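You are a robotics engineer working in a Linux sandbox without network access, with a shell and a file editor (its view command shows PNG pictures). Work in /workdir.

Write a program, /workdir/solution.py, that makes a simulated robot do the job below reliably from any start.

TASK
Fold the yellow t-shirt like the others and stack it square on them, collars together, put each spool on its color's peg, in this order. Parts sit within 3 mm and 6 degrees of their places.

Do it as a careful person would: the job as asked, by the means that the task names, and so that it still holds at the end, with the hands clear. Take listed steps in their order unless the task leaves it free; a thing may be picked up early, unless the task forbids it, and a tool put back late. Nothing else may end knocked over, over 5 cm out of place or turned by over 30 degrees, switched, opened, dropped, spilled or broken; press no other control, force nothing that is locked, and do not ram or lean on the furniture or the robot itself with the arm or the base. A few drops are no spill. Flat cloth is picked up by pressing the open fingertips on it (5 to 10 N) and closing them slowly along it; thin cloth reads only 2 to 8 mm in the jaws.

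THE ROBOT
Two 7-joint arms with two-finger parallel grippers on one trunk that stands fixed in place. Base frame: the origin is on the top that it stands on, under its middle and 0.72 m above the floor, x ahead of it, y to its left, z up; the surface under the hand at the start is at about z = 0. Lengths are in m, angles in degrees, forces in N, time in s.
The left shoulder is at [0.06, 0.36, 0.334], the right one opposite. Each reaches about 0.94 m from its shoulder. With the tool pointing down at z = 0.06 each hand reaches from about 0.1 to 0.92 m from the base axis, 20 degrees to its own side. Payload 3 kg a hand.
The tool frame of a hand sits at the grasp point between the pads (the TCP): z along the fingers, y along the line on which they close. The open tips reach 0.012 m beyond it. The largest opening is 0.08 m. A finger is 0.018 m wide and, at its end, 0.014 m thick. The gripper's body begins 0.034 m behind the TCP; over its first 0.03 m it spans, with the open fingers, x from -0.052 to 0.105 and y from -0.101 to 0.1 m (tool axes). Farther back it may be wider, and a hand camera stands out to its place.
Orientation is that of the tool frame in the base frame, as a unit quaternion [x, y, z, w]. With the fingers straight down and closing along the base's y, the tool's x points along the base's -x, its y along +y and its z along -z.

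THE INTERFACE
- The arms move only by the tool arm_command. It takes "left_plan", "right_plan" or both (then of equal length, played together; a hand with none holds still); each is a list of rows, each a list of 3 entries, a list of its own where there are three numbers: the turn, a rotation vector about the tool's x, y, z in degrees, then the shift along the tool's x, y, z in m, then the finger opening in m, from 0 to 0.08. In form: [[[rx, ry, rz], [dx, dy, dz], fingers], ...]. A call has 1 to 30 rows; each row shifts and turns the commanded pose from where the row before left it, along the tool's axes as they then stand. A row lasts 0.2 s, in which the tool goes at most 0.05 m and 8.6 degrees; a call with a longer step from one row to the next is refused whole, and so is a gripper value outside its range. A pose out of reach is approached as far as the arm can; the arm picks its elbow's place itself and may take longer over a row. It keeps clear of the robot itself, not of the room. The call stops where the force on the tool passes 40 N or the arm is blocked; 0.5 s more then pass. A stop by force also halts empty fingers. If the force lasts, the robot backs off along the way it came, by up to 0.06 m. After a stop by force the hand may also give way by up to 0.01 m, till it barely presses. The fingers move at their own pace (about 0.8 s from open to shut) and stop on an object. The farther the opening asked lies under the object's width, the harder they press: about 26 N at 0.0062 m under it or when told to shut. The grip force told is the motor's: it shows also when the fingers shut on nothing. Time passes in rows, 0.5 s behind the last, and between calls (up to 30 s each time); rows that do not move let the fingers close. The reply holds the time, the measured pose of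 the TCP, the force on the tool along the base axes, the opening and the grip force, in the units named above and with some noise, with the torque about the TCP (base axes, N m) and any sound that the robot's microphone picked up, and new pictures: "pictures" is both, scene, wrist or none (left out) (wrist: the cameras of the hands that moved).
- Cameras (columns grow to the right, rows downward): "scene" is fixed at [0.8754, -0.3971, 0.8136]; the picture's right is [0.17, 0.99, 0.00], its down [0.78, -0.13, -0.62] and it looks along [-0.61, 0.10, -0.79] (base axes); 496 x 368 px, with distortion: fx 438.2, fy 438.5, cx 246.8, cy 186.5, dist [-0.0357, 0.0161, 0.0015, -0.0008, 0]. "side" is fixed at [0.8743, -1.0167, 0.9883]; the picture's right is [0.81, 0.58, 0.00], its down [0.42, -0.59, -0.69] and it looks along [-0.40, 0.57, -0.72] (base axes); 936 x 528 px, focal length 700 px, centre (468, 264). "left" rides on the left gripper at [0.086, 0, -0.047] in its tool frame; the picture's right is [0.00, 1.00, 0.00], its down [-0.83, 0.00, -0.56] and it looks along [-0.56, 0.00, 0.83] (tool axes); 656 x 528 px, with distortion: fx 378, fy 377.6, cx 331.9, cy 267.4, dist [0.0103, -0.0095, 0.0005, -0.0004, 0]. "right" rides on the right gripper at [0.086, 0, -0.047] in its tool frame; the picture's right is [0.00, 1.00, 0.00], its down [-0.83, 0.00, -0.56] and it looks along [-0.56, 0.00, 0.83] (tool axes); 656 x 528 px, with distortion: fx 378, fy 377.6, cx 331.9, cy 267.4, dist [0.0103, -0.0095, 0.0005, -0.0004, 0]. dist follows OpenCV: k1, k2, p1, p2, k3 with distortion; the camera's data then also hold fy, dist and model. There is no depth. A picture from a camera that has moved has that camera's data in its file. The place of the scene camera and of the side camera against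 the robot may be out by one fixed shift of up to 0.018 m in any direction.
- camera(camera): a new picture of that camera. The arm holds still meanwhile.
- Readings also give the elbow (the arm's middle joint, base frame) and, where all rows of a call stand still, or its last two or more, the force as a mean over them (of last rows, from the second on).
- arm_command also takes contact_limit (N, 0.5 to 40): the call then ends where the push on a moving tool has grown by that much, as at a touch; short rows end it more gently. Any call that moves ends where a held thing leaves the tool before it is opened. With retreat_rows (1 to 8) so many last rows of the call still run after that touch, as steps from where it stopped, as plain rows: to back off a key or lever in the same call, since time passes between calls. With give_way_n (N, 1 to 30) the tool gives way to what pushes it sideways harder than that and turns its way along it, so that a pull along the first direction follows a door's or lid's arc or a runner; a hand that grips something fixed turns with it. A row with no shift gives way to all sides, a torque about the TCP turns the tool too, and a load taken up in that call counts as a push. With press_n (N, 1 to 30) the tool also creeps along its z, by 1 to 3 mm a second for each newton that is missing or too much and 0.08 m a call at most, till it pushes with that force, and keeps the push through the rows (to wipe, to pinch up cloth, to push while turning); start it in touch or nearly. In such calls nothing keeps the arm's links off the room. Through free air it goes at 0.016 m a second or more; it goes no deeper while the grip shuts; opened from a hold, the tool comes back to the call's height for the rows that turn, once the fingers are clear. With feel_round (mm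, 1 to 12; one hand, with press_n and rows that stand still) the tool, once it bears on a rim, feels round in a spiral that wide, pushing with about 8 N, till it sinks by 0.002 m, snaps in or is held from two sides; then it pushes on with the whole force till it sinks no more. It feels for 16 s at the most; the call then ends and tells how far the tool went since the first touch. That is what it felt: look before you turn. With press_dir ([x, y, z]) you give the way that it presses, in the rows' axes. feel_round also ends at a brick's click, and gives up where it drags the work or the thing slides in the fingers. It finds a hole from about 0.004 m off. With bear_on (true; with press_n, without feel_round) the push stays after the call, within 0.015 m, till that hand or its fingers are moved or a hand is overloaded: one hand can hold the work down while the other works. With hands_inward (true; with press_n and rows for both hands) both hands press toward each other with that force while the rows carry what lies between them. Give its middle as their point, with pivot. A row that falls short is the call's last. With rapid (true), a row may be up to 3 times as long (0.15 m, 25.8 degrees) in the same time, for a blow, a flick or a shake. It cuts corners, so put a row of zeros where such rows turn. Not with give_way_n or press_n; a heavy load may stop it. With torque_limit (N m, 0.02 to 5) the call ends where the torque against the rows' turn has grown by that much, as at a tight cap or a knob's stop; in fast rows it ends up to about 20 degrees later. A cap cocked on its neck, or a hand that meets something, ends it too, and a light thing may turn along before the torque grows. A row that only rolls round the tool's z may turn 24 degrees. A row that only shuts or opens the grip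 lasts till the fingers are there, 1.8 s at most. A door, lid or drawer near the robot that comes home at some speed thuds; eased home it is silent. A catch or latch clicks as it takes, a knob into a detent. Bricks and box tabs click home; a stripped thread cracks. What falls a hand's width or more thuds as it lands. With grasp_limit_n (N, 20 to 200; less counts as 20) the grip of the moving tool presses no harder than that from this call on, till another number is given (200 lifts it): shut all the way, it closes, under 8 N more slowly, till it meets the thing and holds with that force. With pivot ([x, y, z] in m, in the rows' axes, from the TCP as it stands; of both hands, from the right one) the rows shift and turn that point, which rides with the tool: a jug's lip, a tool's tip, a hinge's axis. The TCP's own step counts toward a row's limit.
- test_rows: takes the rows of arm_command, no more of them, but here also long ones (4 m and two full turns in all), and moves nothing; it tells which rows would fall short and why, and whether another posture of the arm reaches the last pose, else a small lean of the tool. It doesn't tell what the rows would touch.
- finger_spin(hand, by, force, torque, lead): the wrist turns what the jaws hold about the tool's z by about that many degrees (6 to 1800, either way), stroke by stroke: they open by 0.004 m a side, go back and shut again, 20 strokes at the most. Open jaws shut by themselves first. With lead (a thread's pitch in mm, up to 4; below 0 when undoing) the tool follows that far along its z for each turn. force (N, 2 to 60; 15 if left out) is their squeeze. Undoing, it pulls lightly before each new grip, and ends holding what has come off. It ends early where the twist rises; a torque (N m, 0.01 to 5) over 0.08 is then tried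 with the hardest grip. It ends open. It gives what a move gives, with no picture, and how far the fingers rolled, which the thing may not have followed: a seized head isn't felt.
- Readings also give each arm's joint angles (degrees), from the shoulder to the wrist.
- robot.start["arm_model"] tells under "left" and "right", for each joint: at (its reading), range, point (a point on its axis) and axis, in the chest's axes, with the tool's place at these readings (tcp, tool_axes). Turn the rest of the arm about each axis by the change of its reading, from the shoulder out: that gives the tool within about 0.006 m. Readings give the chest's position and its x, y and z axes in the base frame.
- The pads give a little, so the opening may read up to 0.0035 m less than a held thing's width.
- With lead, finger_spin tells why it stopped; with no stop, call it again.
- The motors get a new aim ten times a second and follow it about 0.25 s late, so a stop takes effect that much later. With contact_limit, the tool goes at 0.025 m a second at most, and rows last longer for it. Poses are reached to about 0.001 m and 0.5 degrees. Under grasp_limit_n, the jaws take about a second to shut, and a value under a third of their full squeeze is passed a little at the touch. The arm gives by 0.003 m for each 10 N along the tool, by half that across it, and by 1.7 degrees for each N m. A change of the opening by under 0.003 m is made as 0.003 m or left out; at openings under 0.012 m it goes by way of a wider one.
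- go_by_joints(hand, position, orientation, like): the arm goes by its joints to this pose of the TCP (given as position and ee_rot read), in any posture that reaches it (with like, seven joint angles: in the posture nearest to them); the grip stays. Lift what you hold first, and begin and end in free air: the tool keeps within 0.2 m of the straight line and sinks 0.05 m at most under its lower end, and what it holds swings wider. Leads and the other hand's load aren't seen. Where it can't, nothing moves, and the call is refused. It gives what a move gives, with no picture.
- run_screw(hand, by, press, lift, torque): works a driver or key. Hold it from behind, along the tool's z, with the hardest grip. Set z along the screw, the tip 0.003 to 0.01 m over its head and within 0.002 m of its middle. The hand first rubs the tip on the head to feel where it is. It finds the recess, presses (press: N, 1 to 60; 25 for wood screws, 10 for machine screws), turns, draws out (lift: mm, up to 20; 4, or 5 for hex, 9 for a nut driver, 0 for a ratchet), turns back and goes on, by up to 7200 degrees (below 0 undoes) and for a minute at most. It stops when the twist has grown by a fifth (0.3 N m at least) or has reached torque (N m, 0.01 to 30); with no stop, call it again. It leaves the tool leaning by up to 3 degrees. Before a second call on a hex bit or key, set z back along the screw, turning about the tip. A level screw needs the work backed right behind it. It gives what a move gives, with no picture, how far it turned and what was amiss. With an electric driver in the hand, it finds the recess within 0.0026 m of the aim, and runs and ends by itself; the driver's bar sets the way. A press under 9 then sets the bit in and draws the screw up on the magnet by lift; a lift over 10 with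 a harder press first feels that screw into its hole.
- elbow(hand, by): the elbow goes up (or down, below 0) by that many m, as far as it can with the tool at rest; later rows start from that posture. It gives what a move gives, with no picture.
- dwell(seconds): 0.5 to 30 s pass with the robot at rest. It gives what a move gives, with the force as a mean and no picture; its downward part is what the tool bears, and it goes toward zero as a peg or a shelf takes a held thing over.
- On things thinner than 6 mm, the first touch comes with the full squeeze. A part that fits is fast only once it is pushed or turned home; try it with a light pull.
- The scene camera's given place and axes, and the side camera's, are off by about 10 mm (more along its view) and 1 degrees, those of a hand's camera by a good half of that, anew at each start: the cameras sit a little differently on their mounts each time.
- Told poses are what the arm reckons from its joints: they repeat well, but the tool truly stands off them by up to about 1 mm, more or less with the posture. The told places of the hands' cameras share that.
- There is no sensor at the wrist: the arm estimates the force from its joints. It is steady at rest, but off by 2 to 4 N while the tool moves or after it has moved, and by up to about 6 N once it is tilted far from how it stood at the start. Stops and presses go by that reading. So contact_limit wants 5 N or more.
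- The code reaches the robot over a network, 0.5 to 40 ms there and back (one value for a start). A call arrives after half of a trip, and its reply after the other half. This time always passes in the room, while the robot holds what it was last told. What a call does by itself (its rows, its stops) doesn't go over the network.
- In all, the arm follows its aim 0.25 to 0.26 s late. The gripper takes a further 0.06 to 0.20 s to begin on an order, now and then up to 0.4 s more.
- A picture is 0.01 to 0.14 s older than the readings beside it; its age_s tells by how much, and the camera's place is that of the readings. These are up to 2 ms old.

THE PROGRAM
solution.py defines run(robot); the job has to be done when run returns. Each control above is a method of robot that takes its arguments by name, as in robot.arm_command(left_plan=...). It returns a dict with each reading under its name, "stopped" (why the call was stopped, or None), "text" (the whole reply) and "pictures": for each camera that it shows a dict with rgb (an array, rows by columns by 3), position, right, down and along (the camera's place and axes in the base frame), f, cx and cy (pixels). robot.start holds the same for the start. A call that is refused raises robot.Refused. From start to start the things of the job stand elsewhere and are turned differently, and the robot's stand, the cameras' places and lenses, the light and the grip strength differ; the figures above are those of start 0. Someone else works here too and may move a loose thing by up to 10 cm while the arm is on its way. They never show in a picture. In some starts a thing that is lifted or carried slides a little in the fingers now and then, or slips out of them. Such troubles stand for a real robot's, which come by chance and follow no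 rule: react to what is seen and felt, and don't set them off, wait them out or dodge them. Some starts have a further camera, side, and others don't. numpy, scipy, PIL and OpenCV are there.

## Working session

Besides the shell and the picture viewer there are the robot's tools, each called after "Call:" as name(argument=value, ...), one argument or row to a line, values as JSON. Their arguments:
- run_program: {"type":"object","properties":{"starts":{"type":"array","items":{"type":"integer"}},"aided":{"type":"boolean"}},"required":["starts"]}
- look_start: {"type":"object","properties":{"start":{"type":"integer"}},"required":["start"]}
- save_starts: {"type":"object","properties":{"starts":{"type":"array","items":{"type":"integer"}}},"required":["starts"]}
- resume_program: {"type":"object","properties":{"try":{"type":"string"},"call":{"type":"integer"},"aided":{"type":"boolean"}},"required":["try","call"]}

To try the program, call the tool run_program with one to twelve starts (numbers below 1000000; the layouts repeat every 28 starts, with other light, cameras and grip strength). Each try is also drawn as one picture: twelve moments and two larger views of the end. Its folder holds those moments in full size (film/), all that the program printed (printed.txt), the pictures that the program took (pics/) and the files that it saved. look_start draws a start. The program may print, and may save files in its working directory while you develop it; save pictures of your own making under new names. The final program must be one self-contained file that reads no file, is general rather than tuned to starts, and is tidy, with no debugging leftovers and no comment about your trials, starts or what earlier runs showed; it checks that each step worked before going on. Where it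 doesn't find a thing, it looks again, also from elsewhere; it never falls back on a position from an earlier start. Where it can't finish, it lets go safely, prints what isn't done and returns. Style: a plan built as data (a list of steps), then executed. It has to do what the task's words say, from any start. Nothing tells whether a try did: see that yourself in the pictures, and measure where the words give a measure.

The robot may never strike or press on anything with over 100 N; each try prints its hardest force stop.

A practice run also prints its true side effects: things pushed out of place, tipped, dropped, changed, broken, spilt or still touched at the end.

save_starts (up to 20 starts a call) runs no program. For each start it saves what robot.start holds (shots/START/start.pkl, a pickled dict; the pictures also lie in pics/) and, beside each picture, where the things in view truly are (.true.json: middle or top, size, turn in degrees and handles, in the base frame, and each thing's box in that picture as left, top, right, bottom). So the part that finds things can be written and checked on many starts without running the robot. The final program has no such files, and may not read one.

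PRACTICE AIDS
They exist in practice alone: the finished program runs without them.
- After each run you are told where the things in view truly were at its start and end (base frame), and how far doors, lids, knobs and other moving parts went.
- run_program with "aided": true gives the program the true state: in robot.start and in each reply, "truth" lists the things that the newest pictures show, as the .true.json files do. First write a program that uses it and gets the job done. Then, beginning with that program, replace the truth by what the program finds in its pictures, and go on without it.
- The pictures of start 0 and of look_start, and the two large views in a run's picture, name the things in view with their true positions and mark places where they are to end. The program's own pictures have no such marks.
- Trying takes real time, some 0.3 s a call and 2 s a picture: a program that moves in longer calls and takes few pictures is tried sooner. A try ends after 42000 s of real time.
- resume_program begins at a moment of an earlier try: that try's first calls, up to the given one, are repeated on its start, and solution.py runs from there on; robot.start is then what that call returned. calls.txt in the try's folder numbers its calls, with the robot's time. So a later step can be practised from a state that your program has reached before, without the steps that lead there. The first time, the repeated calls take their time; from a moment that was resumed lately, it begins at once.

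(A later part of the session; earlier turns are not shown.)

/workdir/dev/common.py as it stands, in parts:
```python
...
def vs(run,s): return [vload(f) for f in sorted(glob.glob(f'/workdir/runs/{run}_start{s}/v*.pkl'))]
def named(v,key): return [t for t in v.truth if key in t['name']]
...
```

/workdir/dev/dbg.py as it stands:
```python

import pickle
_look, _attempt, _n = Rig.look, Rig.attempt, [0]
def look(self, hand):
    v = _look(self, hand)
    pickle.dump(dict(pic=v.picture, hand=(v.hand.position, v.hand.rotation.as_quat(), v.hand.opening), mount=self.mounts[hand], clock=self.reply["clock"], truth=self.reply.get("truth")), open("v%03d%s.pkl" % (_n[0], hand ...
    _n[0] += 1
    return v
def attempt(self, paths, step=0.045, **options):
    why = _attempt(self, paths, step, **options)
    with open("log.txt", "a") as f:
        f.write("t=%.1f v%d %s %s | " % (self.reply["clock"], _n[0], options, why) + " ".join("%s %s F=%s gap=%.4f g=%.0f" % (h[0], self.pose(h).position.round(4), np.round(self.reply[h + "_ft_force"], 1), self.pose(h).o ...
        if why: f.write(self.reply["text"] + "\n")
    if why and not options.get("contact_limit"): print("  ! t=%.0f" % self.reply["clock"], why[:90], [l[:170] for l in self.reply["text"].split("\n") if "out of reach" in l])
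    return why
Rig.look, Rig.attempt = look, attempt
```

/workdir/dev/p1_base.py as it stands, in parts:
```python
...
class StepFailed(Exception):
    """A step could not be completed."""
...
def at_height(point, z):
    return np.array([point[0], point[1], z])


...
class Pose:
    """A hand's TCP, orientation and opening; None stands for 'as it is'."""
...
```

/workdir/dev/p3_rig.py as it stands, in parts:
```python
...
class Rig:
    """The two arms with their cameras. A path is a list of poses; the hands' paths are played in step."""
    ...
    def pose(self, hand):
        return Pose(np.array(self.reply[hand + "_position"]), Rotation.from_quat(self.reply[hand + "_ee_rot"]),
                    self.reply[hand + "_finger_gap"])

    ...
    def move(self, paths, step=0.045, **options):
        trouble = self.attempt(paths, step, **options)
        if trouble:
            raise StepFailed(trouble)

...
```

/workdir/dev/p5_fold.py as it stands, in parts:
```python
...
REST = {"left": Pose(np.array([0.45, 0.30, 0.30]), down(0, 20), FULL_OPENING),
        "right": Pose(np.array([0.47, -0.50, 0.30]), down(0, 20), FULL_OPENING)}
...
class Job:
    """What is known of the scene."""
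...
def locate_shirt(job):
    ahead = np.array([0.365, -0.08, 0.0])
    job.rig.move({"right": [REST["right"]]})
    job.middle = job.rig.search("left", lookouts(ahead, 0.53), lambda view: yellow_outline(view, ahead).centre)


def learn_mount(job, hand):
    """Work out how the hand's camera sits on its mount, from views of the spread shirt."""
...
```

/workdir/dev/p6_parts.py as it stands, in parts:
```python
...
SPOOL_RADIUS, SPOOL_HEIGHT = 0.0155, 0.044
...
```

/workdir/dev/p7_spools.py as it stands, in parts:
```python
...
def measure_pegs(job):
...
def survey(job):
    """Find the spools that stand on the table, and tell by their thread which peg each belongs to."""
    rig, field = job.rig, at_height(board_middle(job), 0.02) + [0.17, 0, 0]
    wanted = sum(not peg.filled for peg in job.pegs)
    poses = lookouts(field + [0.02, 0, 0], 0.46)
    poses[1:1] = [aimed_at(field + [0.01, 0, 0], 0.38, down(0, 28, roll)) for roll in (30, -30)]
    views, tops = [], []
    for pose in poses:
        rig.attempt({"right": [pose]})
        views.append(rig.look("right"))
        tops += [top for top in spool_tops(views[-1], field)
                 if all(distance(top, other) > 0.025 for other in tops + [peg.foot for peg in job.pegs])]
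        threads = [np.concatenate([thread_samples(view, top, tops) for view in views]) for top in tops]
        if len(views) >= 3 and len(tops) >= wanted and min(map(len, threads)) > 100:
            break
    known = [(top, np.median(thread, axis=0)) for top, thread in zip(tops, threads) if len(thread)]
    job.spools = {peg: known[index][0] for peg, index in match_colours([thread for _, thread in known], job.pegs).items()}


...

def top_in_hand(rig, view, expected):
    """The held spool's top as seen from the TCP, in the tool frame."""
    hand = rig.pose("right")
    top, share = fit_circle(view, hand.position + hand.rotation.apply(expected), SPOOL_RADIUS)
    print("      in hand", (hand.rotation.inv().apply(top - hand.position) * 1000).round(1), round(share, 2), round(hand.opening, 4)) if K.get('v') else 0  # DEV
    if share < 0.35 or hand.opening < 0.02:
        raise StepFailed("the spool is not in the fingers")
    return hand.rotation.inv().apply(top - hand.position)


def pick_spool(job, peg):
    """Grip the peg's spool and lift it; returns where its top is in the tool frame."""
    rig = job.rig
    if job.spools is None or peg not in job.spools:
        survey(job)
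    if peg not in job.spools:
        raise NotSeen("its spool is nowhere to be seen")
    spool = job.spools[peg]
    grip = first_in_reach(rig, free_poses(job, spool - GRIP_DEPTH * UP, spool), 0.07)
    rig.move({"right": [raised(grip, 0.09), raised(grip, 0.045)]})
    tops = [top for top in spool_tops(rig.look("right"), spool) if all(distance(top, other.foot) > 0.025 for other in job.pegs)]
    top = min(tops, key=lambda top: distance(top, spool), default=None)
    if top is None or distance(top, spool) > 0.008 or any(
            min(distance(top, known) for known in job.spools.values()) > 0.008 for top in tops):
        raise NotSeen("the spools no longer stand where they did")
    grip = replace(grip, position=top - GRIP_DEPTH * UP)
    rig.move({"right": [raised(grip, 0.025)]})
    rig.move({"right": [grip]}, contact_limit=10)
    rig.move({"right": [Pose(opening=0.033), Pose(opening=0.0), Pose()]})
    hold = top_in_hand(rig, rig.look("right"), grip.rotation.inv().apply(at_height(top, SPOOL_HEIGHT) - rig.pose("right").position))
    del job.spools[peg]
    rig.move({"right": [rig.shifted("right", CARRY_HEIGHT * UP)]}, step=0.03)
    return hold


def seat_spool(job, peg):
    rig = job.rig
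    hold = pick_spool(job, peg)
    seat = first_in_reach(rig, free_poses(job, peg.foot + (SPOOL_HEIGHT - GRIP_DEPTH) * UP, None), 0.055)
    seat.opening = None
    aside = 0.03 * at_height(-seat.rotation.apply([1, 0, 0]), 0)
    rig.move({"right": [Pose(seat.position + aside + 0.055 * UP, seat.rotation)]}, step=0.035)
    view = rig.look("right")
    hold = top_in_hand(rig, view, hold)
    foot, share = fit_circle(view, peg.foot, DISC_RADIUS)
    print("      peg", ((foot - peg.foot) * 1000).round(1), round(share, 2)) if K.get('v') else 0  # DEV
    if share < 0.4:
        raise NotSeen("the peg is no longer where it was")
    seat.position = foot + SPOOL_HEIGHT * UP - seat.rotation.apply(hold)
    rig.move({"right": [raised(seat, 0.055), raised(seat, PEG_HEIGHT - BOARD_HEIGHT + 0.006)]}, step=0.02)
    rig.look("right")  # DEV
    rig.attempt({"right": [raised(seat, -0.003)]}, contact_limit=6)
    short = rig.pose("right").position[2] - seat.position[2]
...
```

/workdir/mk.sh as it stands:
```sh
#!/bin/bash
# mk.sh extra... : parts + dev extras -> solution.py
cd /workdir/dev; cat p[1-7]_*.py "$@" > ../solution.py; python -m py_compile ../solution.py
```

View /workdir/pics/a.png

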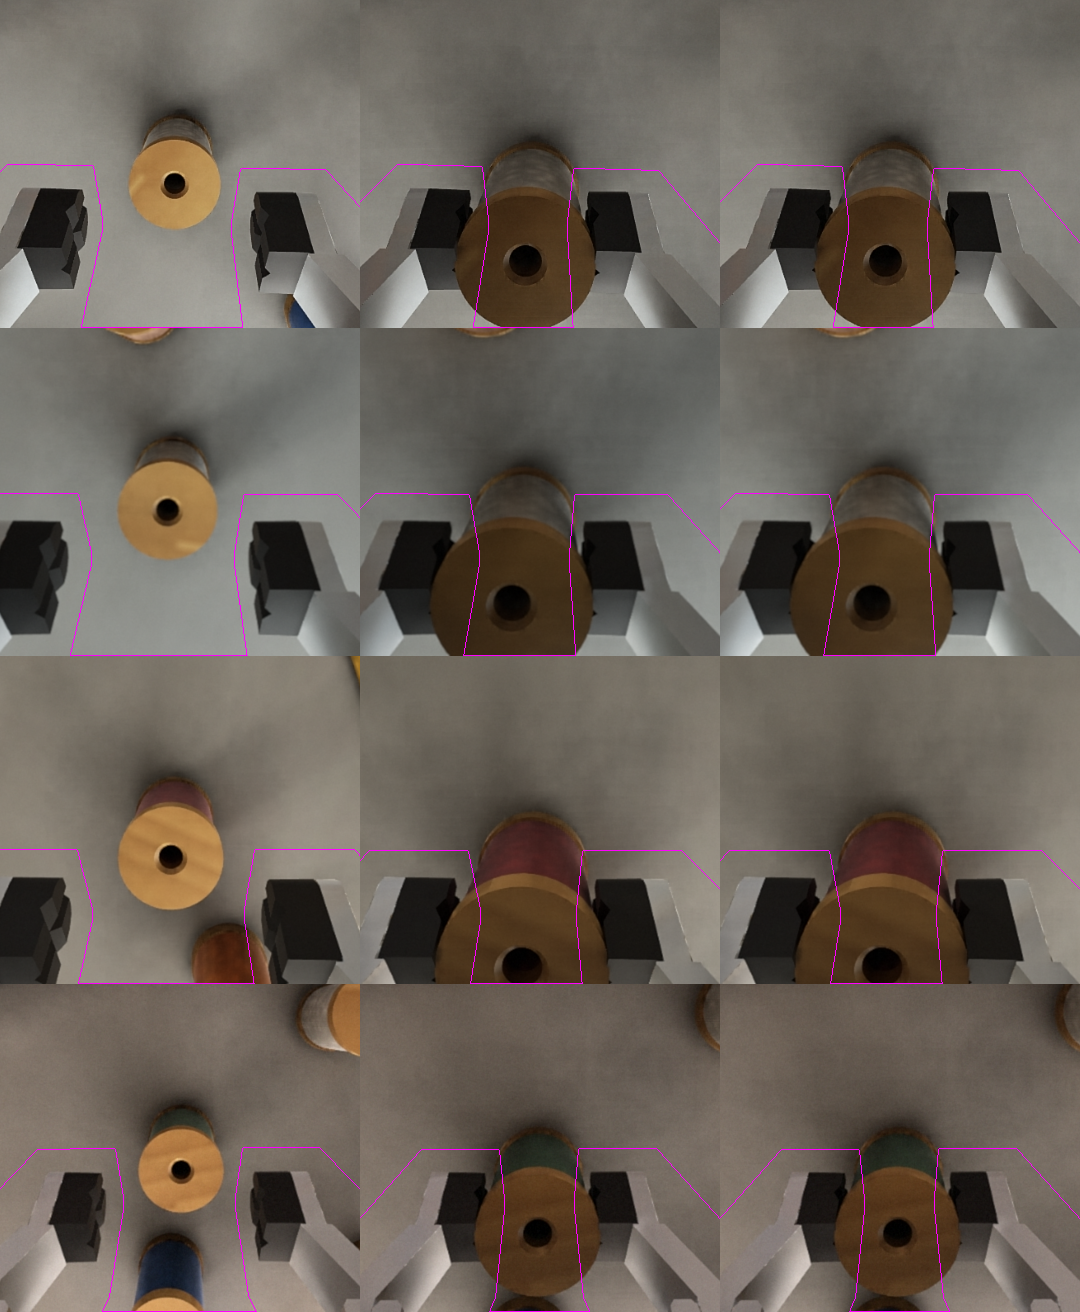

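```bash
cd /workdir/dev && python - <<'E'
s=open('p7_spools.py').read()
a=s.index('def top_in_hand'); b=s.index('def pick_spool')
s=s[:a]+'''def check_grip(rig):
    if rig.pose("right").opening < 0.02:
        raise StepFailed("the spool is not in the fingers")


'''+s[b:]
s=s.replace('''    hold = top_in_hand(rig, rig.look("right"), grip.rotation.inv().apply(at_height(top, SPOOL_HEIGHT) - rig.pose("right").position))
''','''    rig.look("right")
    check_grip(rig)
    hold = rig.pose("right").rotation.inv().apply(top - rig.pose("right").position) * [1, 0, 1]
''')
s=s.replace('''    hold = top_in_hand(rig, view, hold)
''','''    check_grip(rig)
''')
open('p7_spools.py','w').write(s)
E
cat > e9.py <<'E'
K = dict(v=0)
def run(robot):
    job = Job(Rig(robot)); rig = job.rig
    locate_shirt(job); learn_mount(job, "right"); measure_pegs(job)
    for peg in job.pegs:
        for _ in range(2):
            try:
                seat_spool(job, peg); break
            except StepFailed as e:
                print("  !!", peg.name, "t=%.0f" % rig.reply["clock"], e)
                job.spools = None
                rig.look("right")
                if rig.pose("right").opening < 0.035 and rig.pose("right").opening > 0.02:
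                    return
                rig.attempt({"right": [Pose(at_height(rig.pose("right").position, 0.16))]})
    rig.move({"right": [REST["right"]]}); rig.look("right")
E
cd .. && ./mk.sh dbg.py e9.py
```

```text
(no output)
```

Call:
run_program(
  starts=[0,1,2,3,5,7,9,11,13,18,22,25],
  aided=true,
)

```text
start 0: the program ran to its end; ended at 254 s after 220 calls; force stops 0; side effects: reel orange is still touched; picture: runs/015_start0/film.png
truly, at the start (base frame, m): yellow t-shirt middle [0.356, -0.155, 0.002], its own corners (two of the hem, then the upper outer ends) [[0.587, 0.012, 0.002], [0.588, -0.321, 0.002], [0.241, -0.407, 0.003], [0.241, 0.097, 0.003]], the middle of its top edge [0.153, -0.155, 0.002], 100% lying open; red darning spool middle [0.464, -0.394, 0.022], turned 51.0 degrees; green darning spool middle [0.381, -0.367, 0.022], turned 131.0 degrees; white darning spool middle [0.436, -0.514, 0.022], turned 121.0 degrees; blue darning spool middle [0.53, -0.477, 0.022], turned -44.0 degrees; orange darning spool middle [0.394, -0.683, 0.022], turned -78.0 degrees; purple darning spool middle [0.517, -0.661, 0.022], turned -88.0 degrees; spool peg board middle [0.28, -0.54, 0.029], turned 90.0 degrees; folded blue t-shirt middle [0.449, 0.257, 0.031], turned 111.0 degrees; folded green t-shirt middle [0.446, 0.264, 0.01], turned 109.0 degrees
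truly, at the end (base frame, m): yellow t-shirt middle [0.356, -0.155, 0.002], its own corners (two of the hem, then the upper outer ends) [[0.587, 0.012, 0.002], [0.588, -0.321, 0.002], [0.241, -0.407, 0.003], [0.241, 0.097, 0.003]], the middle of its top edge [0.153, -0.155, 0.002], 100% lying open; red darning spool middle [0.241, -0.595, 0.044], turned 26.0 degrees; green darning spool middle [0.243, -0.541, 0.044], turned 100.0 degrees; white darning spool middle [0.244, -0.487, 0.044], turned 87.0 degrees; blue darning spool middle [0.53, -0.477, 0.022], turned -44.0 degrees; orange darning spool middle [0.33, -0.559, 0.098], turned -109.0 degrees; purple darning spool middle [0.31, -0.489, 0.044], turned -121.0 degrees; spool peg board middle [0.275, -0.542, 0.029], turned 88.0 degrees; folded blue t-shirt middle [0.449, 0.257, 0.031], turned 111.0 degrees; folded green t-shirt middle [0.446, 0.264, 0.01], turned 109.0 degrees
    white short 0.6 [0.7 0.5] 0.86
    green short 0.6 [1.  0.4] 0.94
   feel 0.0336
    red short 33.6 [-6.1  2.1] 0.98
  !! red t=122 the spool does not sit on the peg
  !! red t=137 the spools no longer stand where they did
   feel 0.0339
    purple short 33.9 [-3.6 -1.8] 0.92
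  !! purple t=190 the spool does not sit on the peg
  !! purple t=214 its spool is nowhere to be seen
  !! orange t=252 the peg is no longer where it was

start 1: the program ran to its end; ended at 216 s after 215 calls; force stops 0; side effects: none; picture: runs/015_start1/film.png
truly, at the start (base frame, m): yellow t-shirt middle [0.356, -0.055, 0.002], its own corners (two of the hem, then the upper outer ends) [[0.587, 0.112, 0.002], [0.588, -0.221, 0.002], [0.241, -0.307, 0.003], [0.241, 0.197, 0.003]], the middle of its top edge [0.153, -0.055, 0.002], 100% lying open; red darning spool middle [0.383, -0.364, 0.022], turned 115.0 degrees; green darning spool middle [0.455, -0.48, 0.022], turned -65.0 degrees; white darning spool middle [0.54, -0.314, 0.022], turned -90.0 degrees; blue darning spool middle [0.477, -0.255, 0.022], turned 69.0 degrees; orange darning spool middle [0.529, -0.548, 0.022], turned -21.0 degrees; purple darning spool middle [0.566, -0.41, 0.022], turned -144.0 degrees; spool peg board middle [0.28, -0.44, 0.029], turned 90.0 degrees
truly, at the end (base frame, m): yellow t-shirt middle [0.356, -0.055, 0.002], its own corners (two of the hem, then the upper outer ends) [[0.587, 0.112, 0.002], [0.588, -0.221, 0.002], [0.241, -0.307, 0.003], [0.241, 0.197, 0.003]], the middle of its top edge [0.153, -0.055, 0.002], 100% lying open; red darning spool middle [0.246, -0.494, 0.044], turned 85.0 degrees; green darning spool middle [0.245, -0.441, 0.044], turned -95.0 degrees; white darning spool middle [0.243, -0.386, 0.044], turned -125.0 degrees; blue darning spool middle [0.312, -0.492, 0.044], turned 39.0 degrees; orange darning spool middle [0.311, -0.439, 0.044], turned -51.0 degrees; purple darning spool middle [0.31,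 -0.384, 0.044], turned -175.0 degrees; folded blue t-shirt middle [0.453, 0.335, 0.031], turned 88.0 degrees; folded green t-shirt middle [0.454, 0.346, 0.01], turned 85.0 degrees; spool peg board middle [0.278, -0.439, 0.029], turned 92.0 degrees
    white short 1.0 [-4.9 -0.3] 0.88
  !! white t=65 the spool does not sit on the peg
  !! white t=81 the spools no longer stand where they did
    green short 0.9 [ 0.6 -0.8] 0.97
    red short 0.7 [ 0.4 -0.3] 0.97
    purple short 1.0 [1.2 0.1] 0.94
    orange short 1.0 [ 0.6 -0.7] 0.97
    blue short 0.6 [0.6 0. ] 0.98

start 2: the program ran to its end; ended at 203 s after 192 calls; force stops 0; side effects: none; picture: runs/015_start2/film.png
truly, at the start (base frame, m): yellow t-shirt middle [0.356, -0.105, 0.002], its own corners (two of the hem, then the upper outer ends) [[0.587, 0.062, 0.002], [0.588, -0.271, 0.002], [0.241, -0.357, 0.003], [0.241, 0.147, 0.003]], the middle of its top edge [0.153, -0.105, 0.002], 100% lying open; red darning spool middle [0.378, -0.332, 0.022], turned 78.0 degrees; green darning spool middle [0.38, -0.545, 0.022], turned -74.0 degrees; white darning spool middle [0.469, -0.354, 0.022], turned 131.0 degrees; blue darning spool middle [0.448, -0.455, 0.022], turned 10.0 degrees; orange darning spool middle [0.409, -0.394, 0.022], turned -118.0 degrees; purple darning spool middle [0.421, -0.599, 0.022], turned -20.0 degrees; spool peg board middle [0.28, -0.49, 0.029], turned 90.0 degrees; folded blue t-shirt middle [0.431, 0.284, 0.031], turned 113.0 degrees
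truly, at the end (base frame, m): yellow t-shirt middle [0.356, -0.105, 0.002], its own corners (two of the hem, then the upper outer ends) [[0.587, 0.062, 0.002], [0.588, -0.271, 0.002], [0.241, -0.357, 0.003], [0.241, 0.147, 0.003]], the middle of its top edge [0.153, -0.105, 0.002], 100% lying open; red darning spool middle [0.249, -0.542, 0.044], turned 45.0 degrees; green darning spool middle [0.252, -0.489, 0.044], turned -108.0 degrees; white darning spool middle [0.254, -0.434, 0.044], turned 98.0 degrees; blue darning spool middle [0.314, -0.547, 0.044], turned -20.0 degrees; orange darning spool middle [0.317, -0.492, 0.044], turned -151.0 degrees; purple darning spool middle [0.32, -0.438, 0.044], turned -51.0 degrees; folded blue t-shirt middle [0.431, 0.284, 0.031], turned 113.0 degrees; folded green t-shirt middle [0.429, 0.292, 0.01], turned 110.0 degrees; spool peg board middle [0.285, -0.491, 0.029], turned 87.0 degrees
    white short 0.9 [-0.4 -0.5] 0.88
  !! green t=64 the spools no longer stand where they did
    green short 0.7 [ 0.4 -0.6] 0.92
    red short 0.7 [ 0.2 -0.9] 0.93
    purple short 0.6 [-0.4 -0.1] 0.88
    orange short 0.7 [ 0. -1.] 0.93
   feel 0.0337
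    blue short 33.7 [ 1.2 -2.6] 0.91

start 3: the program ran to its end; ended at 230 s after 227 calls; force stops 0; side effects: none; picture: runs/015_start3/film.png
truly, at the start (base frame, m): yellow t-shirt middle [0.356, -0.055, 0.002], its own corners (two of the hem, then the upper outer ends) [[0.587, 0.112, 0.002], [0.588, -0.221, 0.002], [0.241, -0.307, 0.003], [0.241, 0.197, 0.003]], the middle of its top edge [0.153, -0.055, 0.002], 100% lying open; red darning spool middle [0.47, -0.419, 0.022], turned 114.0 degrees; green darning spool middle [0.554, -0.365, 0.022], turned 23.0 degrees; white darning spool middle [0.39, -0.553, 0.022], turned -169.0 degrees; blue darning spool middle [0.414, -0.479, 0.022], turned -99.0 degrees; orange darning spool middle [0.431, -0.349, 0.022], turned -119.0 degrees; purple darning spool middle [0.58, -0.475, 0.022], turned 50.0 degrees; spool peg board middle [0.28, -0.44, 0.029], turned 90.0 degrees
truly, at the end (base frame, m): yellow t-shirt middle [0.356, -0.055, 0.002], its own corners (two of the hem, then the upper outer ends) [[0.587, 0.112, 0.002], [0.588, -0.221, 0.002], [0.241, -0.307, 0.003], [0.241, 0.197, 0.003]], the middle of its top edge [0.153, -0.055, 0.002], 100% lying open; red darning spool middle [0.247, -0.494, 0.044], turned 85.0 degrees; green darning spool middle [0.246, -0.439, 0.044], turned -5.0 degrees; white darning spool middle [0.244, -0.386, 0.044], turned 162.0 degrees; blue darning spool middle [0.313, -0.491, 0.044], turned -128.0 degrees; orange darning spool middle [0.312, -0.438, 0.044], turned -150.0 degrees; purple darning spool middle [0.31, -0.384, 0.044], turned 21.0 degrees; folded blue t-shirt middle [0.359, 0.331, 0.031], turned 109.0 degrees; folded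 green t-shirt middle [0.357, 0.337, 0.01], turned 107.0 degrees; spool peg board middle [0.279, -0.439, 0.029], turned 91.0 degrees
    white short 0.1 [-3.6 -0.4] 0.86
  !! white t=64 the spool does not sit on the peg
  !! white t=82 the spools no longer stand where they did
  !! green t=108 its spool is nowhere to be seen
    green short 0.9 [0.5 0.3] 0.94
    red short 0.9 [0.7 0. ] 0.96
    purple short 0.9 [0.6 0.5] 0.89
    orange short 0.8 [0.6 0.3] 0.92
    blue short 0.6 [0.4 0.6] 0.93

start 5: the program ran to its end; ended at 210 s after 212 calls; force stops 0; side effects: none; picture: runs/015_start5/film.png
truly, at the start (base frame, m): yellow t-shirt middle [0.356, -0.055, 0.002], its own corners (two of the hem, then the upper outer ends) [[0.587, 0.112, 0.002], [0.588, -0.221, 0.002], [0.241, -0.307, 0.003], [0.241, 0.197, 0.003]], the middle of its top edge [0.153, -0.055, 0.002], 100% lying open; red darning spool middle [0.582, -0.36, 0.022], turned -160.0 degrees; green darning spool middle [0.494, -0.487, 0.022], turned -3.0 degrees; white darning spool middle [0.466, -0.373, 0.022], turned -101.0 degrees; blue darning spool middle [0.398, -0.324, 0.022], turned 62.0 degrees; orange darning spool middle [0.425, -0.447, 0.022], turned -74.0 degrees; purple darning spool middle [0.559, -0.502, 0.022], turned -155.0 degrees; spool peg board middle [0.28, -0.44, 0.029], turned 90.0 degrees; folded blue t-shirt middle [0.467, 0.276, 0.031], turned 90.0 degrees
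truly, at the end (base frame, m): yellow t-shirt middle [0.356, -0.055, 0.002], its own corners (two of the hem, then the upper outer ends) [[0.587, 0.112, 0.002], [0.588, -0.221, 0.002], [0.241, -0.307, 0.003], [0.241, 0.197, 0.003]], the middle of its top edge [0.153, -0.055, 0.002], 100% lying open; red darning spool middle [0.246, -0.494, 0.044], turned 175.0 degrees; green darning spool middle [0.245, -0.44, 0.044], turned -35.0 degrees; white darning spool middle [0.246, -0.386, 0.044], turned -125.0 degrees; blue darning spool middle [0.43, -0.579, 0.016], turned 107.0 degrees; orange darning spool middle [0.311, -0.439, 0.044], turned -95.0 degrees; purple darning spool middle [0.312, -0.386, 0.044], turned 175.0 degrees; folded blue t-shirt middle [0.467, 0.276, 0.031], turned 90.0 degrees; folded green t-shirt middle [0.468, 0.285, 0.01], turned 87.0 degrees; spool peg board middle [0.279, -0.44, 0.029], turned 90.0 degrees
    white short 1.3 [-0.4  0.7] 0.91
    green short 0.6 [-0.8 -0.8] 0.98
    red short 0.7 [-0.4  0.2] 0.99
    purple short 0.7 [ 0.7 -0.9] 0.93
  ! t=137 stopped in row 6 (right hand): the held thing left the tool; the commanded pose is now the []
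  !! blue t=137 stopped in row 6 (right hand): the held thing left the tool; the commanded pose is now the measured one
  !! blue t=161 its spool is nowhere to be seen
    orange short 0.6 [-0.7  0.5] 0.98

start 7: the program ran to its end; ended at 186 s after 191 calls; force stops 0; side effects: none; picture: runs/015_start7/film.png
truly, at the start (base frame, m): yellow t-shirt middle [0.356, -0.055, 0.002], its own corners (two of the hem, then the upper outer ends) [[0.587, 0.112, 0.002], [0.588, -0.221, 0.002], [0.241, -0.307, 0.003], [0.241, 0.197, 0.003]], the middle of its top edge [0.153, -0.055, 0.002], 100% lying open; red darning spool middle [0.484, -0.45, 0.022], turned -91.0 degrees; green darning spool middle [0.412, -0.264, 0.022], turned -41.0 degrees; white darning spool middle [0.421, -0.439, 0.022], turned -98.0 degrees; blue darning spool middle [0.547, -0.445, 0.022], turned 169.0 degrees; orange darning spool middle [0.468, -0.344, 0.022], turned -42.0 degrees; purple darning spool middle [0.365, -0.324, 0.022], turned 84.0 degrees; spool peg board middle [0.28, -0.44, 0.029], turned 90.0 degrees
truly, at the end (base frame, m): yellow t-shirt middle [0.356, -0.055, 0.002], its own corners (two of the hem, then the upper outer ends) [[0.587, 0.112, 0.002], [0.588, -0.221, 0.002], [0.241, -0.307, 0.003], [0.241, 0.197, 0.003]], the middle of its top edge [0.153, -0.055, 0.002], 100% lying open; red darning spool middle [0.247, -0.494, 0.044], turned -124.0 degrees; green darning spool middle [0.247, -0.44, 0.044], turned -70.0 degrees; white darning spool middle [0.248, -0.386, 0.044], turned -126.0 degrees; blue darning spool middle [0.314, -0.494, 0.044], turned 140.0 degrees; orange darning spool middle [0.314, -0.44, 0.044], turned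 -72.0 degrees; purple darning spool middle [0.313, -0.386, 0.044], turned 55.0 degrees; folded blue t-shirt middle [0.377, 0.352, 0.031], turned 82.0 degrees; folded green t-shirt middle [0.38, 0.366, 0.01], turned 79.0 degrees; spool peg board middle [0.28, -0.44, 0.029], turned 90.0 degrees
    white short 0.7 [ 0.4 -0.3] 0.9
    green short 0.8 [-0.1 -0.1] 0.97
  !! red t=90 the spools no longer stand where they did
    red short 0.8 [-0.1 -0.4] 0.97
    purple short 0.9 [-0.1 -0.4] 0.91
    orange short 0.8 [ 0.1 -0.3] 0.91
    blue short 1.0 [ 0.7 -0.3] 0.92

start 9: the program ran to its end; ended at 174 s after 139 calls; force stops 0; side effects: reel orange is still touched; picture: runs/015_start9/film.png
truly, at the start (base frame, m): yellow t-shirt middle [0.356, -0.055, 0.002], its own corners (two of the hem, then the upper outer ends) [[0.587, 0.112, 0.002], [0.588, -0.221, 0.002], [0.241, -0.307, 0.003], [0.241, 0.197, 0.003]], the middle of its top edge [0.153, -0.055, 0.002], 100% lying open; red darning spool middle [0.532, -0.457, 0.022], turned 122.0 degrees; green darning spool middle [0.439, -0.272, 0.022], turned 99.0 degrees; white darning spool middle [0.406, -0.59, 0.022], turned 104.0 degrees; blue darning spool middle [0.431, -0.38, 0.022], turned 109.0 degrees; orange darning spool middle [0.428, -0.437, 0.022], turned 84.0 degrees; purple darning spool middle [0.552, -0.337, 0.022], turned -178.0 degrees; spool peg board middle [0.28, -0.44, 0.029], turned 90.0 degrees
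truly, at the end (base frame, m): yellow t-shirt middle [0.356, -0.055, 0.002], its own corners (two of the hem, then the upper outer ends) [[0.587, 0.112, 0.002], [0.588, -0.221, 0.002], [0.241, -0.307, 0.003], [0.241, 0.197, 0.003]], the middle of its top edge [0.153, -0.055, 0.002], 100% lying open; red darning spool middle [0.248, -0.494, 0.044], turned 85.0 degrees; green darning spool middle [0.251, -0.44, 0.044], turned 64.0 degrees; white darning spool middle [0.253, -0.385, 0.044], turned 74.0 degrees; blue darning spool middle [0.431, -0.38, 0.022], turned 109.0 degrees; orange darning spool middle [0.251, -0.497, 0.088], turned 86.0 degrees; purple darning spool middle [0.552, -0.337, 0.022], turned -178.0 degrees; spool peg board middle [0.283, -0.441, 0.029], turned 88.0 degrees; folded blue t-shirt middle [0.364, 0.338, 0.031], turned 103.0 degrees; folded green t-shirt middle [0.362, 0.34, 0.01], turned 100.0 degrees
    white short 0.5 [-0.6 -0.8] 0.9
    green short 0.5 [-0.1 -2.7] 0.93
   feel 0.0349
    red short 34.9 [0.9 4. ] 0.96
  !! red t=127 the spool does not sit on the peg
   feel 0.0438
  !! red t=172 the spool does not go on the peg

start 11: the program ran to its end; ended at 223 s after 222 calls; force stops 0; side effects: reel purple is still touched; picture: runs/015_start11/film.png
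truly, at the start (base frame, m): yellow t-shirt middle [0.356, -0.055, 0.002], its own corners (two of the hem, then the upper outer ends) [[0.587, 0.112, 0.002], [0.588, -0.221, 0.002], [0.241, -0.307, 0.003], [0.241, 0.197, 0.003]], the middle of its top edge [0.153, -0.055, 0.002], 100% lying open; red darning spool middle [0.533, -0.512, 0.022], turned 157.0 degrees; green darning spool middle [0.453, -0.437, 0.022], turned -174.0 degrees; white darning spool middle [0.396, -0.436, 0.022], turned -58.0 degrees; blue darning spool middle [0.542, -0.345, 0.022], turned -69.0 degrees; orange darning spool middle [0.506, -0.435, 0.022], turned 170.0 degrees; purple darning spool middle [0.348, -0.568, 0.022], turned 56.0 degrees; spool peg board middle [0.28, -0.44, 0.029], turned 90.0 degrees
truly, at the end (base frame, m): yellow t-shirt middle [0.356, -0.055, 0.002], its own corners (two of the hem, then the upper outer ends) [[0.587, 0.112, 0.002], [0.588, -0.221, 0.002], [0.241, -0.307, 0.003], [0.241, 0.197, 0.003]], the middle of its top edge [0.153, -0.055, 0.002], 100% lying open; red darning spool middle [0.245, -0.494, 0.044], turned 130.0 degrees; green darning spool middle [0.242, -0.44, 0.044], turned 159.0 degrees; white darning spool middle [0.239, -0.386, 0.044], turned -89.0 degrees; blue darning spool middle [0.31, -0.49, 0.044], turned -95.0 degrees; orange darning spool middle [0.308, -0.436, 0.044], turned 142.0 degrees; purple darning spool middle [0.33, -0.407, 0.097], turned 25.0 degrees; spool peg board middle [0.275, -0.438, 0.029], turned 93.0 degrees; folded blue t-shirt middle [0.338, 0.342, 0.031], turned 85.0 degrees; folded green t-shirt middle [0.34, 0.355, 0.01], turned 82.0 degrees
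  !! red t=43 the spools no longer stand where they did
    red short 1.0 [ 0.5 -1.9] 0.8
    green short 1.0 [ 0.3 -0.7] 0.79
   feel 0.0341
  ! t=124 stopped in row 10 (right hand): it sank and bears again, or is held from two sides; the co []
    white short 34.1 [-6.4  0.2] 0.77
  !! white t=127 the spool does not sit on the peg
  !! white t=144 the spools no longer stand where they did
    blue short -0.1 [-0.6 -0.5] 0.84
    orange short 0.1 [ 1.1 -0.3] 0.83
  !! purple t=222 the peg is no longer where it was

start 13: the program ran to its end; ended at 216 s after 195 calls; force stops 0; side effects: reel purple is still touched; picture: runs/015_start13/film.png
truly, at the start (base frame, m): yellow t-shirt middle [0.356, -0.155, 0.002], its own corners (two of the hem, then the upper outer ends) [[0.587, 0.012, 0.002], [0.588, -0.321, 0.002], [0.241, -0.407, 0.003], [0.241, 0.097, 0.003]], the middle of its top edge [0.153, -0.155, 0.002], 100% lying open; red darning spool middle [0.498, -0.409, 0.022], turned 47.0 degrees; green darning spool middle [0.382, -0.528, 0.022], turned 101.0 degrees; white darning spool middle [0.49, -0.603, 0.022], turned -109.0 degrees; blue darning spool middle [0.436, -0.626, 0.022], turned 173.0 degrees; orange darning spool middle [0.563, -0.408, 0.022], turned -101.0 degrees; purple darning spool middle [0.361, -0.408, 0.022], turned 109.0 degrees; spool peg board middle [0.28, -0.54, 0.029], turned 90.0 degrees
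truly, at the end (base frame, m): yellow t-shirt middle [0.356, -0.155, 0.002], its own corners (two of the hem, then the upper outer ends) [[0.587, 0.012, 0.002], [0.588, -0.321, 0.002], [0.241, -0.407, 0.003], [0.241, 0.097, 0.003]], the middle of its top edge [0.153, -0.155, 0.002], 100% lying open; red darning spool middle [0.24, -0.593, 0.044], turned 17.0 degrees; green darning spool middle [0.241, -0.539, 0.044], turned 70.0 degrees; white darning spool middle [0.242, -0.485, 0.044], turned -140.0 degrees; blue darning spool middle [0.305, -0.594, 0.044], turned 145.0 degrees; orange darning spool middle [0.306, -0.54, 0.044], turned -129.0 degrees; purple darning spool middle [0.331, -0.506, 0.099], turned 79.0 degrees; spool peg board middle [0.274, -0.54, 0.029], turned 89.0 degrees; folded blue t-shirt middle [0.334, 0.218, 0.031], turned 88.0 degrees; folded green t-shirt middle [0.336, 0.229, 0.01], turned 85.0 degrees
   feel 0.033
  ! t=69 stopped in row 10 (right hand): it sank and bears again, or is held from two sides; the co []
    red short 33.0 [-1.6  0.1] 0.91
    green short -0.4 [ 0.8 -1.1] 0.91
    white short 0.5 [ 0.4 -0.7] 0.89
    blue short 1.0 [-0.  -0.3] 0.91
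   feel 0.0333
    orange short 33.3 [-6.1  0.7] 0.92
  !! orange t=173 the spool does not sit on the peg
  !! orange t=190 the spools no longer stand where they did
  !! purple t=214 the peg is no longer where it was

start 18: the program ran to its end; ended at 171 s after 175 calls; force stops 0; side effects: none; picture: runs/015_start18/film.png
truly, at the start (base frame, m): yellow t-shirt middle [0.356, -0.155, 0.002], its own corners (two of the hem, then the upper outer ends) [[0.587, 0.012, 0.002], [0.588, -0.321, 0.002], [0.241, -0.407, 0.003], [0.241, 0.097, 0.003]], the middle of its top edge [0.153, -0.155, 0.002], 100% lying open; red darning spool middle [0.542, -0.532, 0.022], turned -177.0 degrees; green darning spool middle [0.523, -0.593, 0.022], turned -128.0 degrees; white darning spool middle [0.417, -0.57, 0.022], turned 19.0 degrees; blue darning spool middle [0.548, -0.38, 0.022], turned 132.0 degrees; orange darning spool middle [0.381, -0.348, 0.022], turned -30.0 degrees; purple darning spool middle [0.366, -0.682, 0.022], turned 154.0 degrees; spool peg board middle [0.28, -0.54, 0.029], turned 90.0 degrees
truly, at the end (base frame, m): yellow t-shirt middle [0.356, -0.155, 0.002], its own corners (two of the hem, then the upper outer ends) [[0.587, 0.012, 0.002], [0.588, -0.321, 0.002], [0.241, -0.407, 0.003], [0.241, 0.097, 0.003]], the middle of its top edge [0.153, -0.155, 0.002], 100% lying open; red darning spool middle [0.247, -0.594, 0.044], turned 152.0 degrees; green darning spool middle [0.248, -0.54, 0.044], turned -127.0 degrees; white darning spool middle [0.246, -0.486, 0.044], turned -10.0 degrees; blue darning spool middle [0.313, -0.593, 0.044], turned 103.0 degrees; orange darning spool middle [0.313, -0.54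, 0.044], turned -60.0 degrees; purple darning spool middle [0.312, -0.486, 0.044], turned 123.0 degrees; folded blue t-shirt middle [0.399, 0.258, 0.031], turned 68.0 degrees; folded green t-shirt middle [0.405, 0.261, 0.01], turned 66.0 degrees; spool peg board middle [0.28, -0.54, 0.029], turned 90.0 degrees
    green short 0.8 [ 0.6 -0.5] 0.9
    white short 0.9 [-0.2 -0.6] 0.87
    red short 0.9 [-0.4 -0.2] 0.92
    blue short 0.9 [0.3 0.3] 0.89
    orange short 1.0 [ 0.1 -0.3] 0.89
    purple short 0.5 [-0.4 -0.6] 0.89

start 22: the program ran to its end; ended at 197 s after 182 calls; force stops 0; side effects: reel purple is still touched; picture: runs/015_start22/film.png
truly, at the start (base frame, m): yellow t-shirt middle [0.356, -0.055, 0.002], its own corners (two of the hem, then the upper outer ends) [[0.587, 0.112, 0.002], [0.587, -0.221, 0.002], [0.241, -0.307, 0.003], [0.241, 0.197, 0.003]], the middle of its top edge [0.153, -0.055, 0.002], 100% lying open; red darning spool middle [0.431, -0.301, 0.022], turned 9.0 degrees; green darning spool middle [0.442, -0.441, 0.022], turned -98.0 degrees; white darning spool middle [0.412, -0.356, 0.022], turned 70.0 degrees; blue darning spool middle [0.5, -0.467, 0.022], turned 35.0 degrees; orange darning spool middle [0.535, -0.376, 0.022], turned 108.0 degrees; purple darning spool middle [0.545, -0.302, 0.022], turned -79.0 degrees; spool peg board middle [0.28, -0.44, 0.029], turned 90.0 degrees
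truly, at the end (base frame, m): yellow t-shirt middle [0.356, -0.055, 0.002], its own corners (two of the hem, then the upper outer ends) [[0.587, 0.112, 0.002], [0.587, -0.221, 0.002], [0.241, -0.307, 0.003], [0.241, 0.197, 0.003]], the middle of its top edge [0.153, -0.055, 0.002], 100% lying open; red darning spool middle [0.252, -0.498, 0.044], turned 21.0 degrees; green darning spool middle [0.252, -0.444, 0.044], turned -178.0 degrees; white darning spool middle [0.253, -0.391, 0.044], turned 41.0 degrees; blue darning spool middle [0.318, -0.499, 0.044], turned 4.0 degrees; orange darning spool middle [0.317, -0.445, 0.044], turned 78.0 degrees; purple darning spool middle [0.331, -0.407, 0.099], turned -109.0 degrees; spool peg board middle [0.285, -0.445, 0.029], turned 89.0 degrees; folded blue t-shirt middle [0.369, 0.363, 0.031], turned 95.0 degrees; folded green t-shirt middle [0.367, 0.369, 0.01], turned 92.0 degrees
    red short 0.7 [ 0.9 -0.1] 0.94
  !! green t=67 the spools no longer stand where they did
    green short 1.2 [ 0.7 -1. ] 0.92
   feel 0.0343
    white short 34.3 [0.5 1.2] 0.4
    blue short 0.8 [ 1.5 -1.3] 0.91
    orange short 1.0 [ 0.  -0.5] 0.92
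  !! purple t=196 the peg is no longer where it was

start 25: the program ran to its end; ended at 281 s after 261 calls; force stops 0; side effects: reel orange on the floor; picture: runs/015_start25/film.png
truly, at the start (base frame, m): yellow t-shirt middle [0.356, -0.155, 0.002], its own corners (two of the hem, then the upper outer ends) [[0.587, 0.012, 0.002], [0.588, -0.321, 0.002], [0.241, -0.407, 0.003], [0.241, 0.097, 0.003]], the middle of its top edge [0.153, -0.155, 0.002], 100% lying open; red darning spool middle [0.493, -0.413, 0.022], turned -175.0 degrees; green darning spool middle [0.435, -0.465, 0.022], turned 112.0 degrees; white darning spool middle [0.35, -0.663, 0.022], turned 63.0 degrees; blue darning spool middle [0.575, -0.431, 0.022], turned -61.0 degrees; orange darning spool middle [0.354, -0.418, 0.022], turned 75.0 degrees; purple darning spool middle [0.48, -0.632, 0.022], turned -77.0 degrees; spool peg board middle [0.28, -0.54, 0.029], turned 90.0 degrees
truly, at the end (base frame, m): yellow t-shirt middle [0.356, -0.155, 0.002], its own corners (two of the hem, then the upper outer ends) [[0.587, 0.012, 0.002], [0.588, -0.321, 0.002], [0.241, -0.407, 0.003], [0.241, 0.097, 0.003]], the middle of its top edge [0.153, -0.155, 0.002], 100% lying open; red darning spool middle [0.248, -0.598, 0.044], turned 156.0 degrees; green darning spool middle [0.246, -0.544, 0.044], turned 87.0 degrees; white darning spool middle [0.243, -0.49, 0.044], turned 35.0 degrees; blue darning spool middle [0.313, -0.595, 0.044], turned -92.0 degrees; orange darning spool middle [0.892, -0.756, -0.704], turned 56.0 degrees; purple darning spool middle [0.308, -0.486, 0.044], turned -105.0 degrees; folded blue t-shirt middle [0.371, 0.242,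 0.031], turned 79.0 degrees; folded green t-shirt middle [0.375, 0.254, 0.01], turned 77.0 degrees; spool peg board middle [0.278, -0.542, 0.029], turned 93.0 degrees
    white short 0.7 [0.3 0.1] 0.9
    green short 1.0 [0.7 0.2] 0.93
    red short 1.3 [0.5 0.2] 0.91
   feel 0.0333
    purple short 33.3 [-5.2 -1.2] 0.88
  !! purple t=143 the spool does not sit on the peg
  !! purple t=167 its spool is nowhere to be seen
  ! t=206 stopped in row 5 (right hand): the held thing left the tool; the commanded pose is now the []
  !! orange t=206 stopped in row 5 (right hand): the held thing left the tool; the commanded pose is now the measured one
  !! orange t=229 its spool is nowhere to be seen
    blue short 1.0 [-0.4 -0.3] 0.87
```

```bash
cd /workdir/dev
python - <<'E'
from common import *
V=vs('015',0)
print(named(V[12],'spool')[0]); print(named(V[12],'board'))
for s in (0,1,2,3,5,7,9,11,13,18,22,25):
    V=vs('015',s); out=[]; prev=None; cur=[]
    for i,v in enumerate(V):
        if 0.02<v.hand.opening<0.035:
            sp=[t for t in v.truth if 'darning' in t['name']]
            if not sp: continue
            key='middle' if 'middle' in sp[0] else 'top'
            t=min(sp,key=lambda t:np.linalg.norm(np.array(t[key])-v.hand.position))
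            loc=v.hand.rotation.inv().apply(np.array(t[key])-v.hand.position)*1000
            if not cur: ref=loc; cur=[f"v{i} {t['name'][:4]}"]
            else: cur.append(str((loc-ref).round(1)[[0,2]]))
        elif cur: out.append(' '.join(cur)); cur=[]
    if cur: out.append(' '.join(cur))
    print(s); print('   '+'\n   '.join(out))
E
```

```text
{'name': 'red darning spool', 'centre': [0.464, -0.394, 0.022], 'size': [0.031, 0.031, 0.044], 'yaw': 51.0, 'tilt': 0, 'foot_top_z': [0.0, 0.044]}
[{'name': 'spool peg board', 'centre': [0.28, -0.54, 0.029], 'size': [0.164, 0.122, 0.057], 'yaw': 90.0, 'tilt': 0, 'foot_top_z': [0.0, 0.057]}]Traceback (most recent call last):
  File "<stdin>", line 11, in <module>
  File "<stdin>", line 11, in <lambda>
KeyError: 'top'
```

```bash
cd /workdir/dev && cat > t_k.py <<'E'
from common import *
run=sys.argv[1]
for s in map(int,sys.argv[2:]):
    V=vs(run,s); out=[]; cur=[]
    for i,v in enumerate(V):
        if 0.02<v.hand.opening<0.035:
            sp=[t for t in v.truth if 'darning' in t['name']]
            if not sp: continue
            t=min(sp,key=lambda t:np.linalg.norm(np.array(t['centre'])-v.hand.position))
            loc=(np.array(t['centre'])-v.hand.position)*1000
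            R=v.hand.rotation; yx=at_height(R.apply([-1,0,0]),0); yx/=np.linalg.norm(yx)
            loc=np.array([loc@yx,loc[2]])
            if not cur: ref=loc; cur=[f"v{i} {t['name'][:3]}"]
            else: cur.append("%.0f,%.0f/%.0f"%(*(loc-ref),t['tilt']))
        elif cur: out.append(' '.join(cur)); cur=[]
    if cur: out.append(' '.join(cur))
    print(s,' | '.join(out))
E
python t_k.py 015 0 1 2 3 5 7 9 11 13 18 22 25
```

```text
0 v11 whi 1,0/0 0,-0/0 1,0/0 | v17 gre -0,0/1 0,0/1 1,0/1 | v23 red -0,0/1 -0,-0/1 0,1/0 | v38 pur -0,0/0 0,-0/1 -0,1/0 | v60 ora -0,0/0 -0,0/0
1 v11 whi 0,1/1 -0,-0/0 -2,3/0 | v30 gre 1,0/0 1,-0/0 -0,0/0 | v36 red 0,0/1 0,-0/0 0,0/0 | v42 pur 1,0/0 -0,-0/0 1,-0/0 | v48 ora 0,0/1 -0,0/1 0,-0/0 | v54 blu 0,0/1 -0,0/1 -0,0/0
2 v11 whi 1,0/0 1,-1/0 0,0/0 | v22 gre 1,0/0 1,-0/0 1,0/0 | v28 red -0,0/0 0,-0/0 -0,0/0 | v34 pur 0,0/0 1,-0/0 0,0/0 | v40 ora 0,0/0 -0,0/0 0,0/0 | v46 blu -0,-1/0 -0,0/0 -0,1/0
3 v11 whi 1,0/0 0,0/1 -1,2/0 | v34 gre 1,0/1 -1,0/1 -0,0/0 | v40 red 0,-0/0 0,0/0 0,0/0 | v46 pur 0,-0/0 -0,0/0 -0,0/0 | v52 ora -0,-1/0 0,-1/0 -0,0/0 | v58 blu -0,0/0 -0,0/0 -1,0/0
5 v11 whi 0,0/0 -0,-0/0 -2,2/0 | v17 gre 0,1/2 1,0/1 -1,2/0 | v23 red -0,0/0 -0,0/0 -1,1/0 | v29 pur 0,1/0 1,0/0 -0,0/0 | v35 blu | v53 ora -0,-0/0 -0,0/0 -1,0/0
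7 v11 whi 0,-0/0 -0,-0/0 -0,0/0 | v17 gre 0,1/0 -0,-0/1 -0,0/0 | v28 red -0,1/0 -1,0/0 -1,0/0 | v34 pur 0,0/1 0,-0/1 0,0/0 | v40 ora 0,0/1 -0,-0/0 -0,0/1 | v46 blu -0,0/1 0,0/1 0,0/1
9 v11 whi 0,-0/0 0,-0/0 -2,4/0 | v17 gre 1,1/1 -0,-0/0 0,2/0 | v23 red 0,0/0 -0,0/0 -0,2/0 | v33 ora 1,0/1 0,1/0 0,3/0 0,3/0
11 v16 red -0,0/1 0,0/0 -0,0/0 | v22 gre 0,-0/0 -0,0/1 -0,0/0 | v28 whi 0,0/1 0,0/1 -1,7/0 | v47 blu -0,1/1 1,1/0 -0,1/1 | v53 ora 1,0/0 1,0/1 1,1/0 | v59 pur -0,-0/0 -0,-0/0
13 v11 red 1,1/1 1,0/1 1,1/0 | v17 gre 0,0/0 -1,-0/1 -0,0/0 | v23 whi -0,1/0 0,0/0 -0,0/0 | v29 blu 0,0/0 -0,0/0 -0,0/0 | v35 ora 0,-0/0 0,0/0 0,1/0 | v50 pur -1,1/1 -1,1/1
18 v11 gre -1,-0/0 -0,0/0 -0,0/0 | v17 whi -0,0/0 -1,0/0 0,0/0 | v23 red -0,-0/0 -1,0/0 -0,0/0 | v29 blu -0,0/0 -0,0/0 -0,0/0 | v35 ora 1,0/0 0,0/0 0,0/0 | v41 pur 0,1/1 -0,0/1 1,0/1
22 v11 red 0,0/1 0,-0/0 1,0/0 | v22 gre -2,0/0 -1,-0/0 -1,-0/0 | v28 whi 1,0/1 -0,-0/0 -0,1/0 | v34 blu 0,0/1 -0,0/1 -1,0/0 | v40 ora -0,-0/1 -0,0/0 0,0/0 | v46 pur 0,-0/0 0,-0/0
25 v11 whi 0,0/1 -1,0/1 -0,0/1 | v17 gre 0,0/0 -0,0/0 0,0/0 | v23 red -0,0/0 0,-0/0 -0,-0/0 | v29 pur 1,1/1 -0,0/1 0,1/0 | v51 ora | v69 blu -0,-0/1 0,1/1 -0,0/1
```

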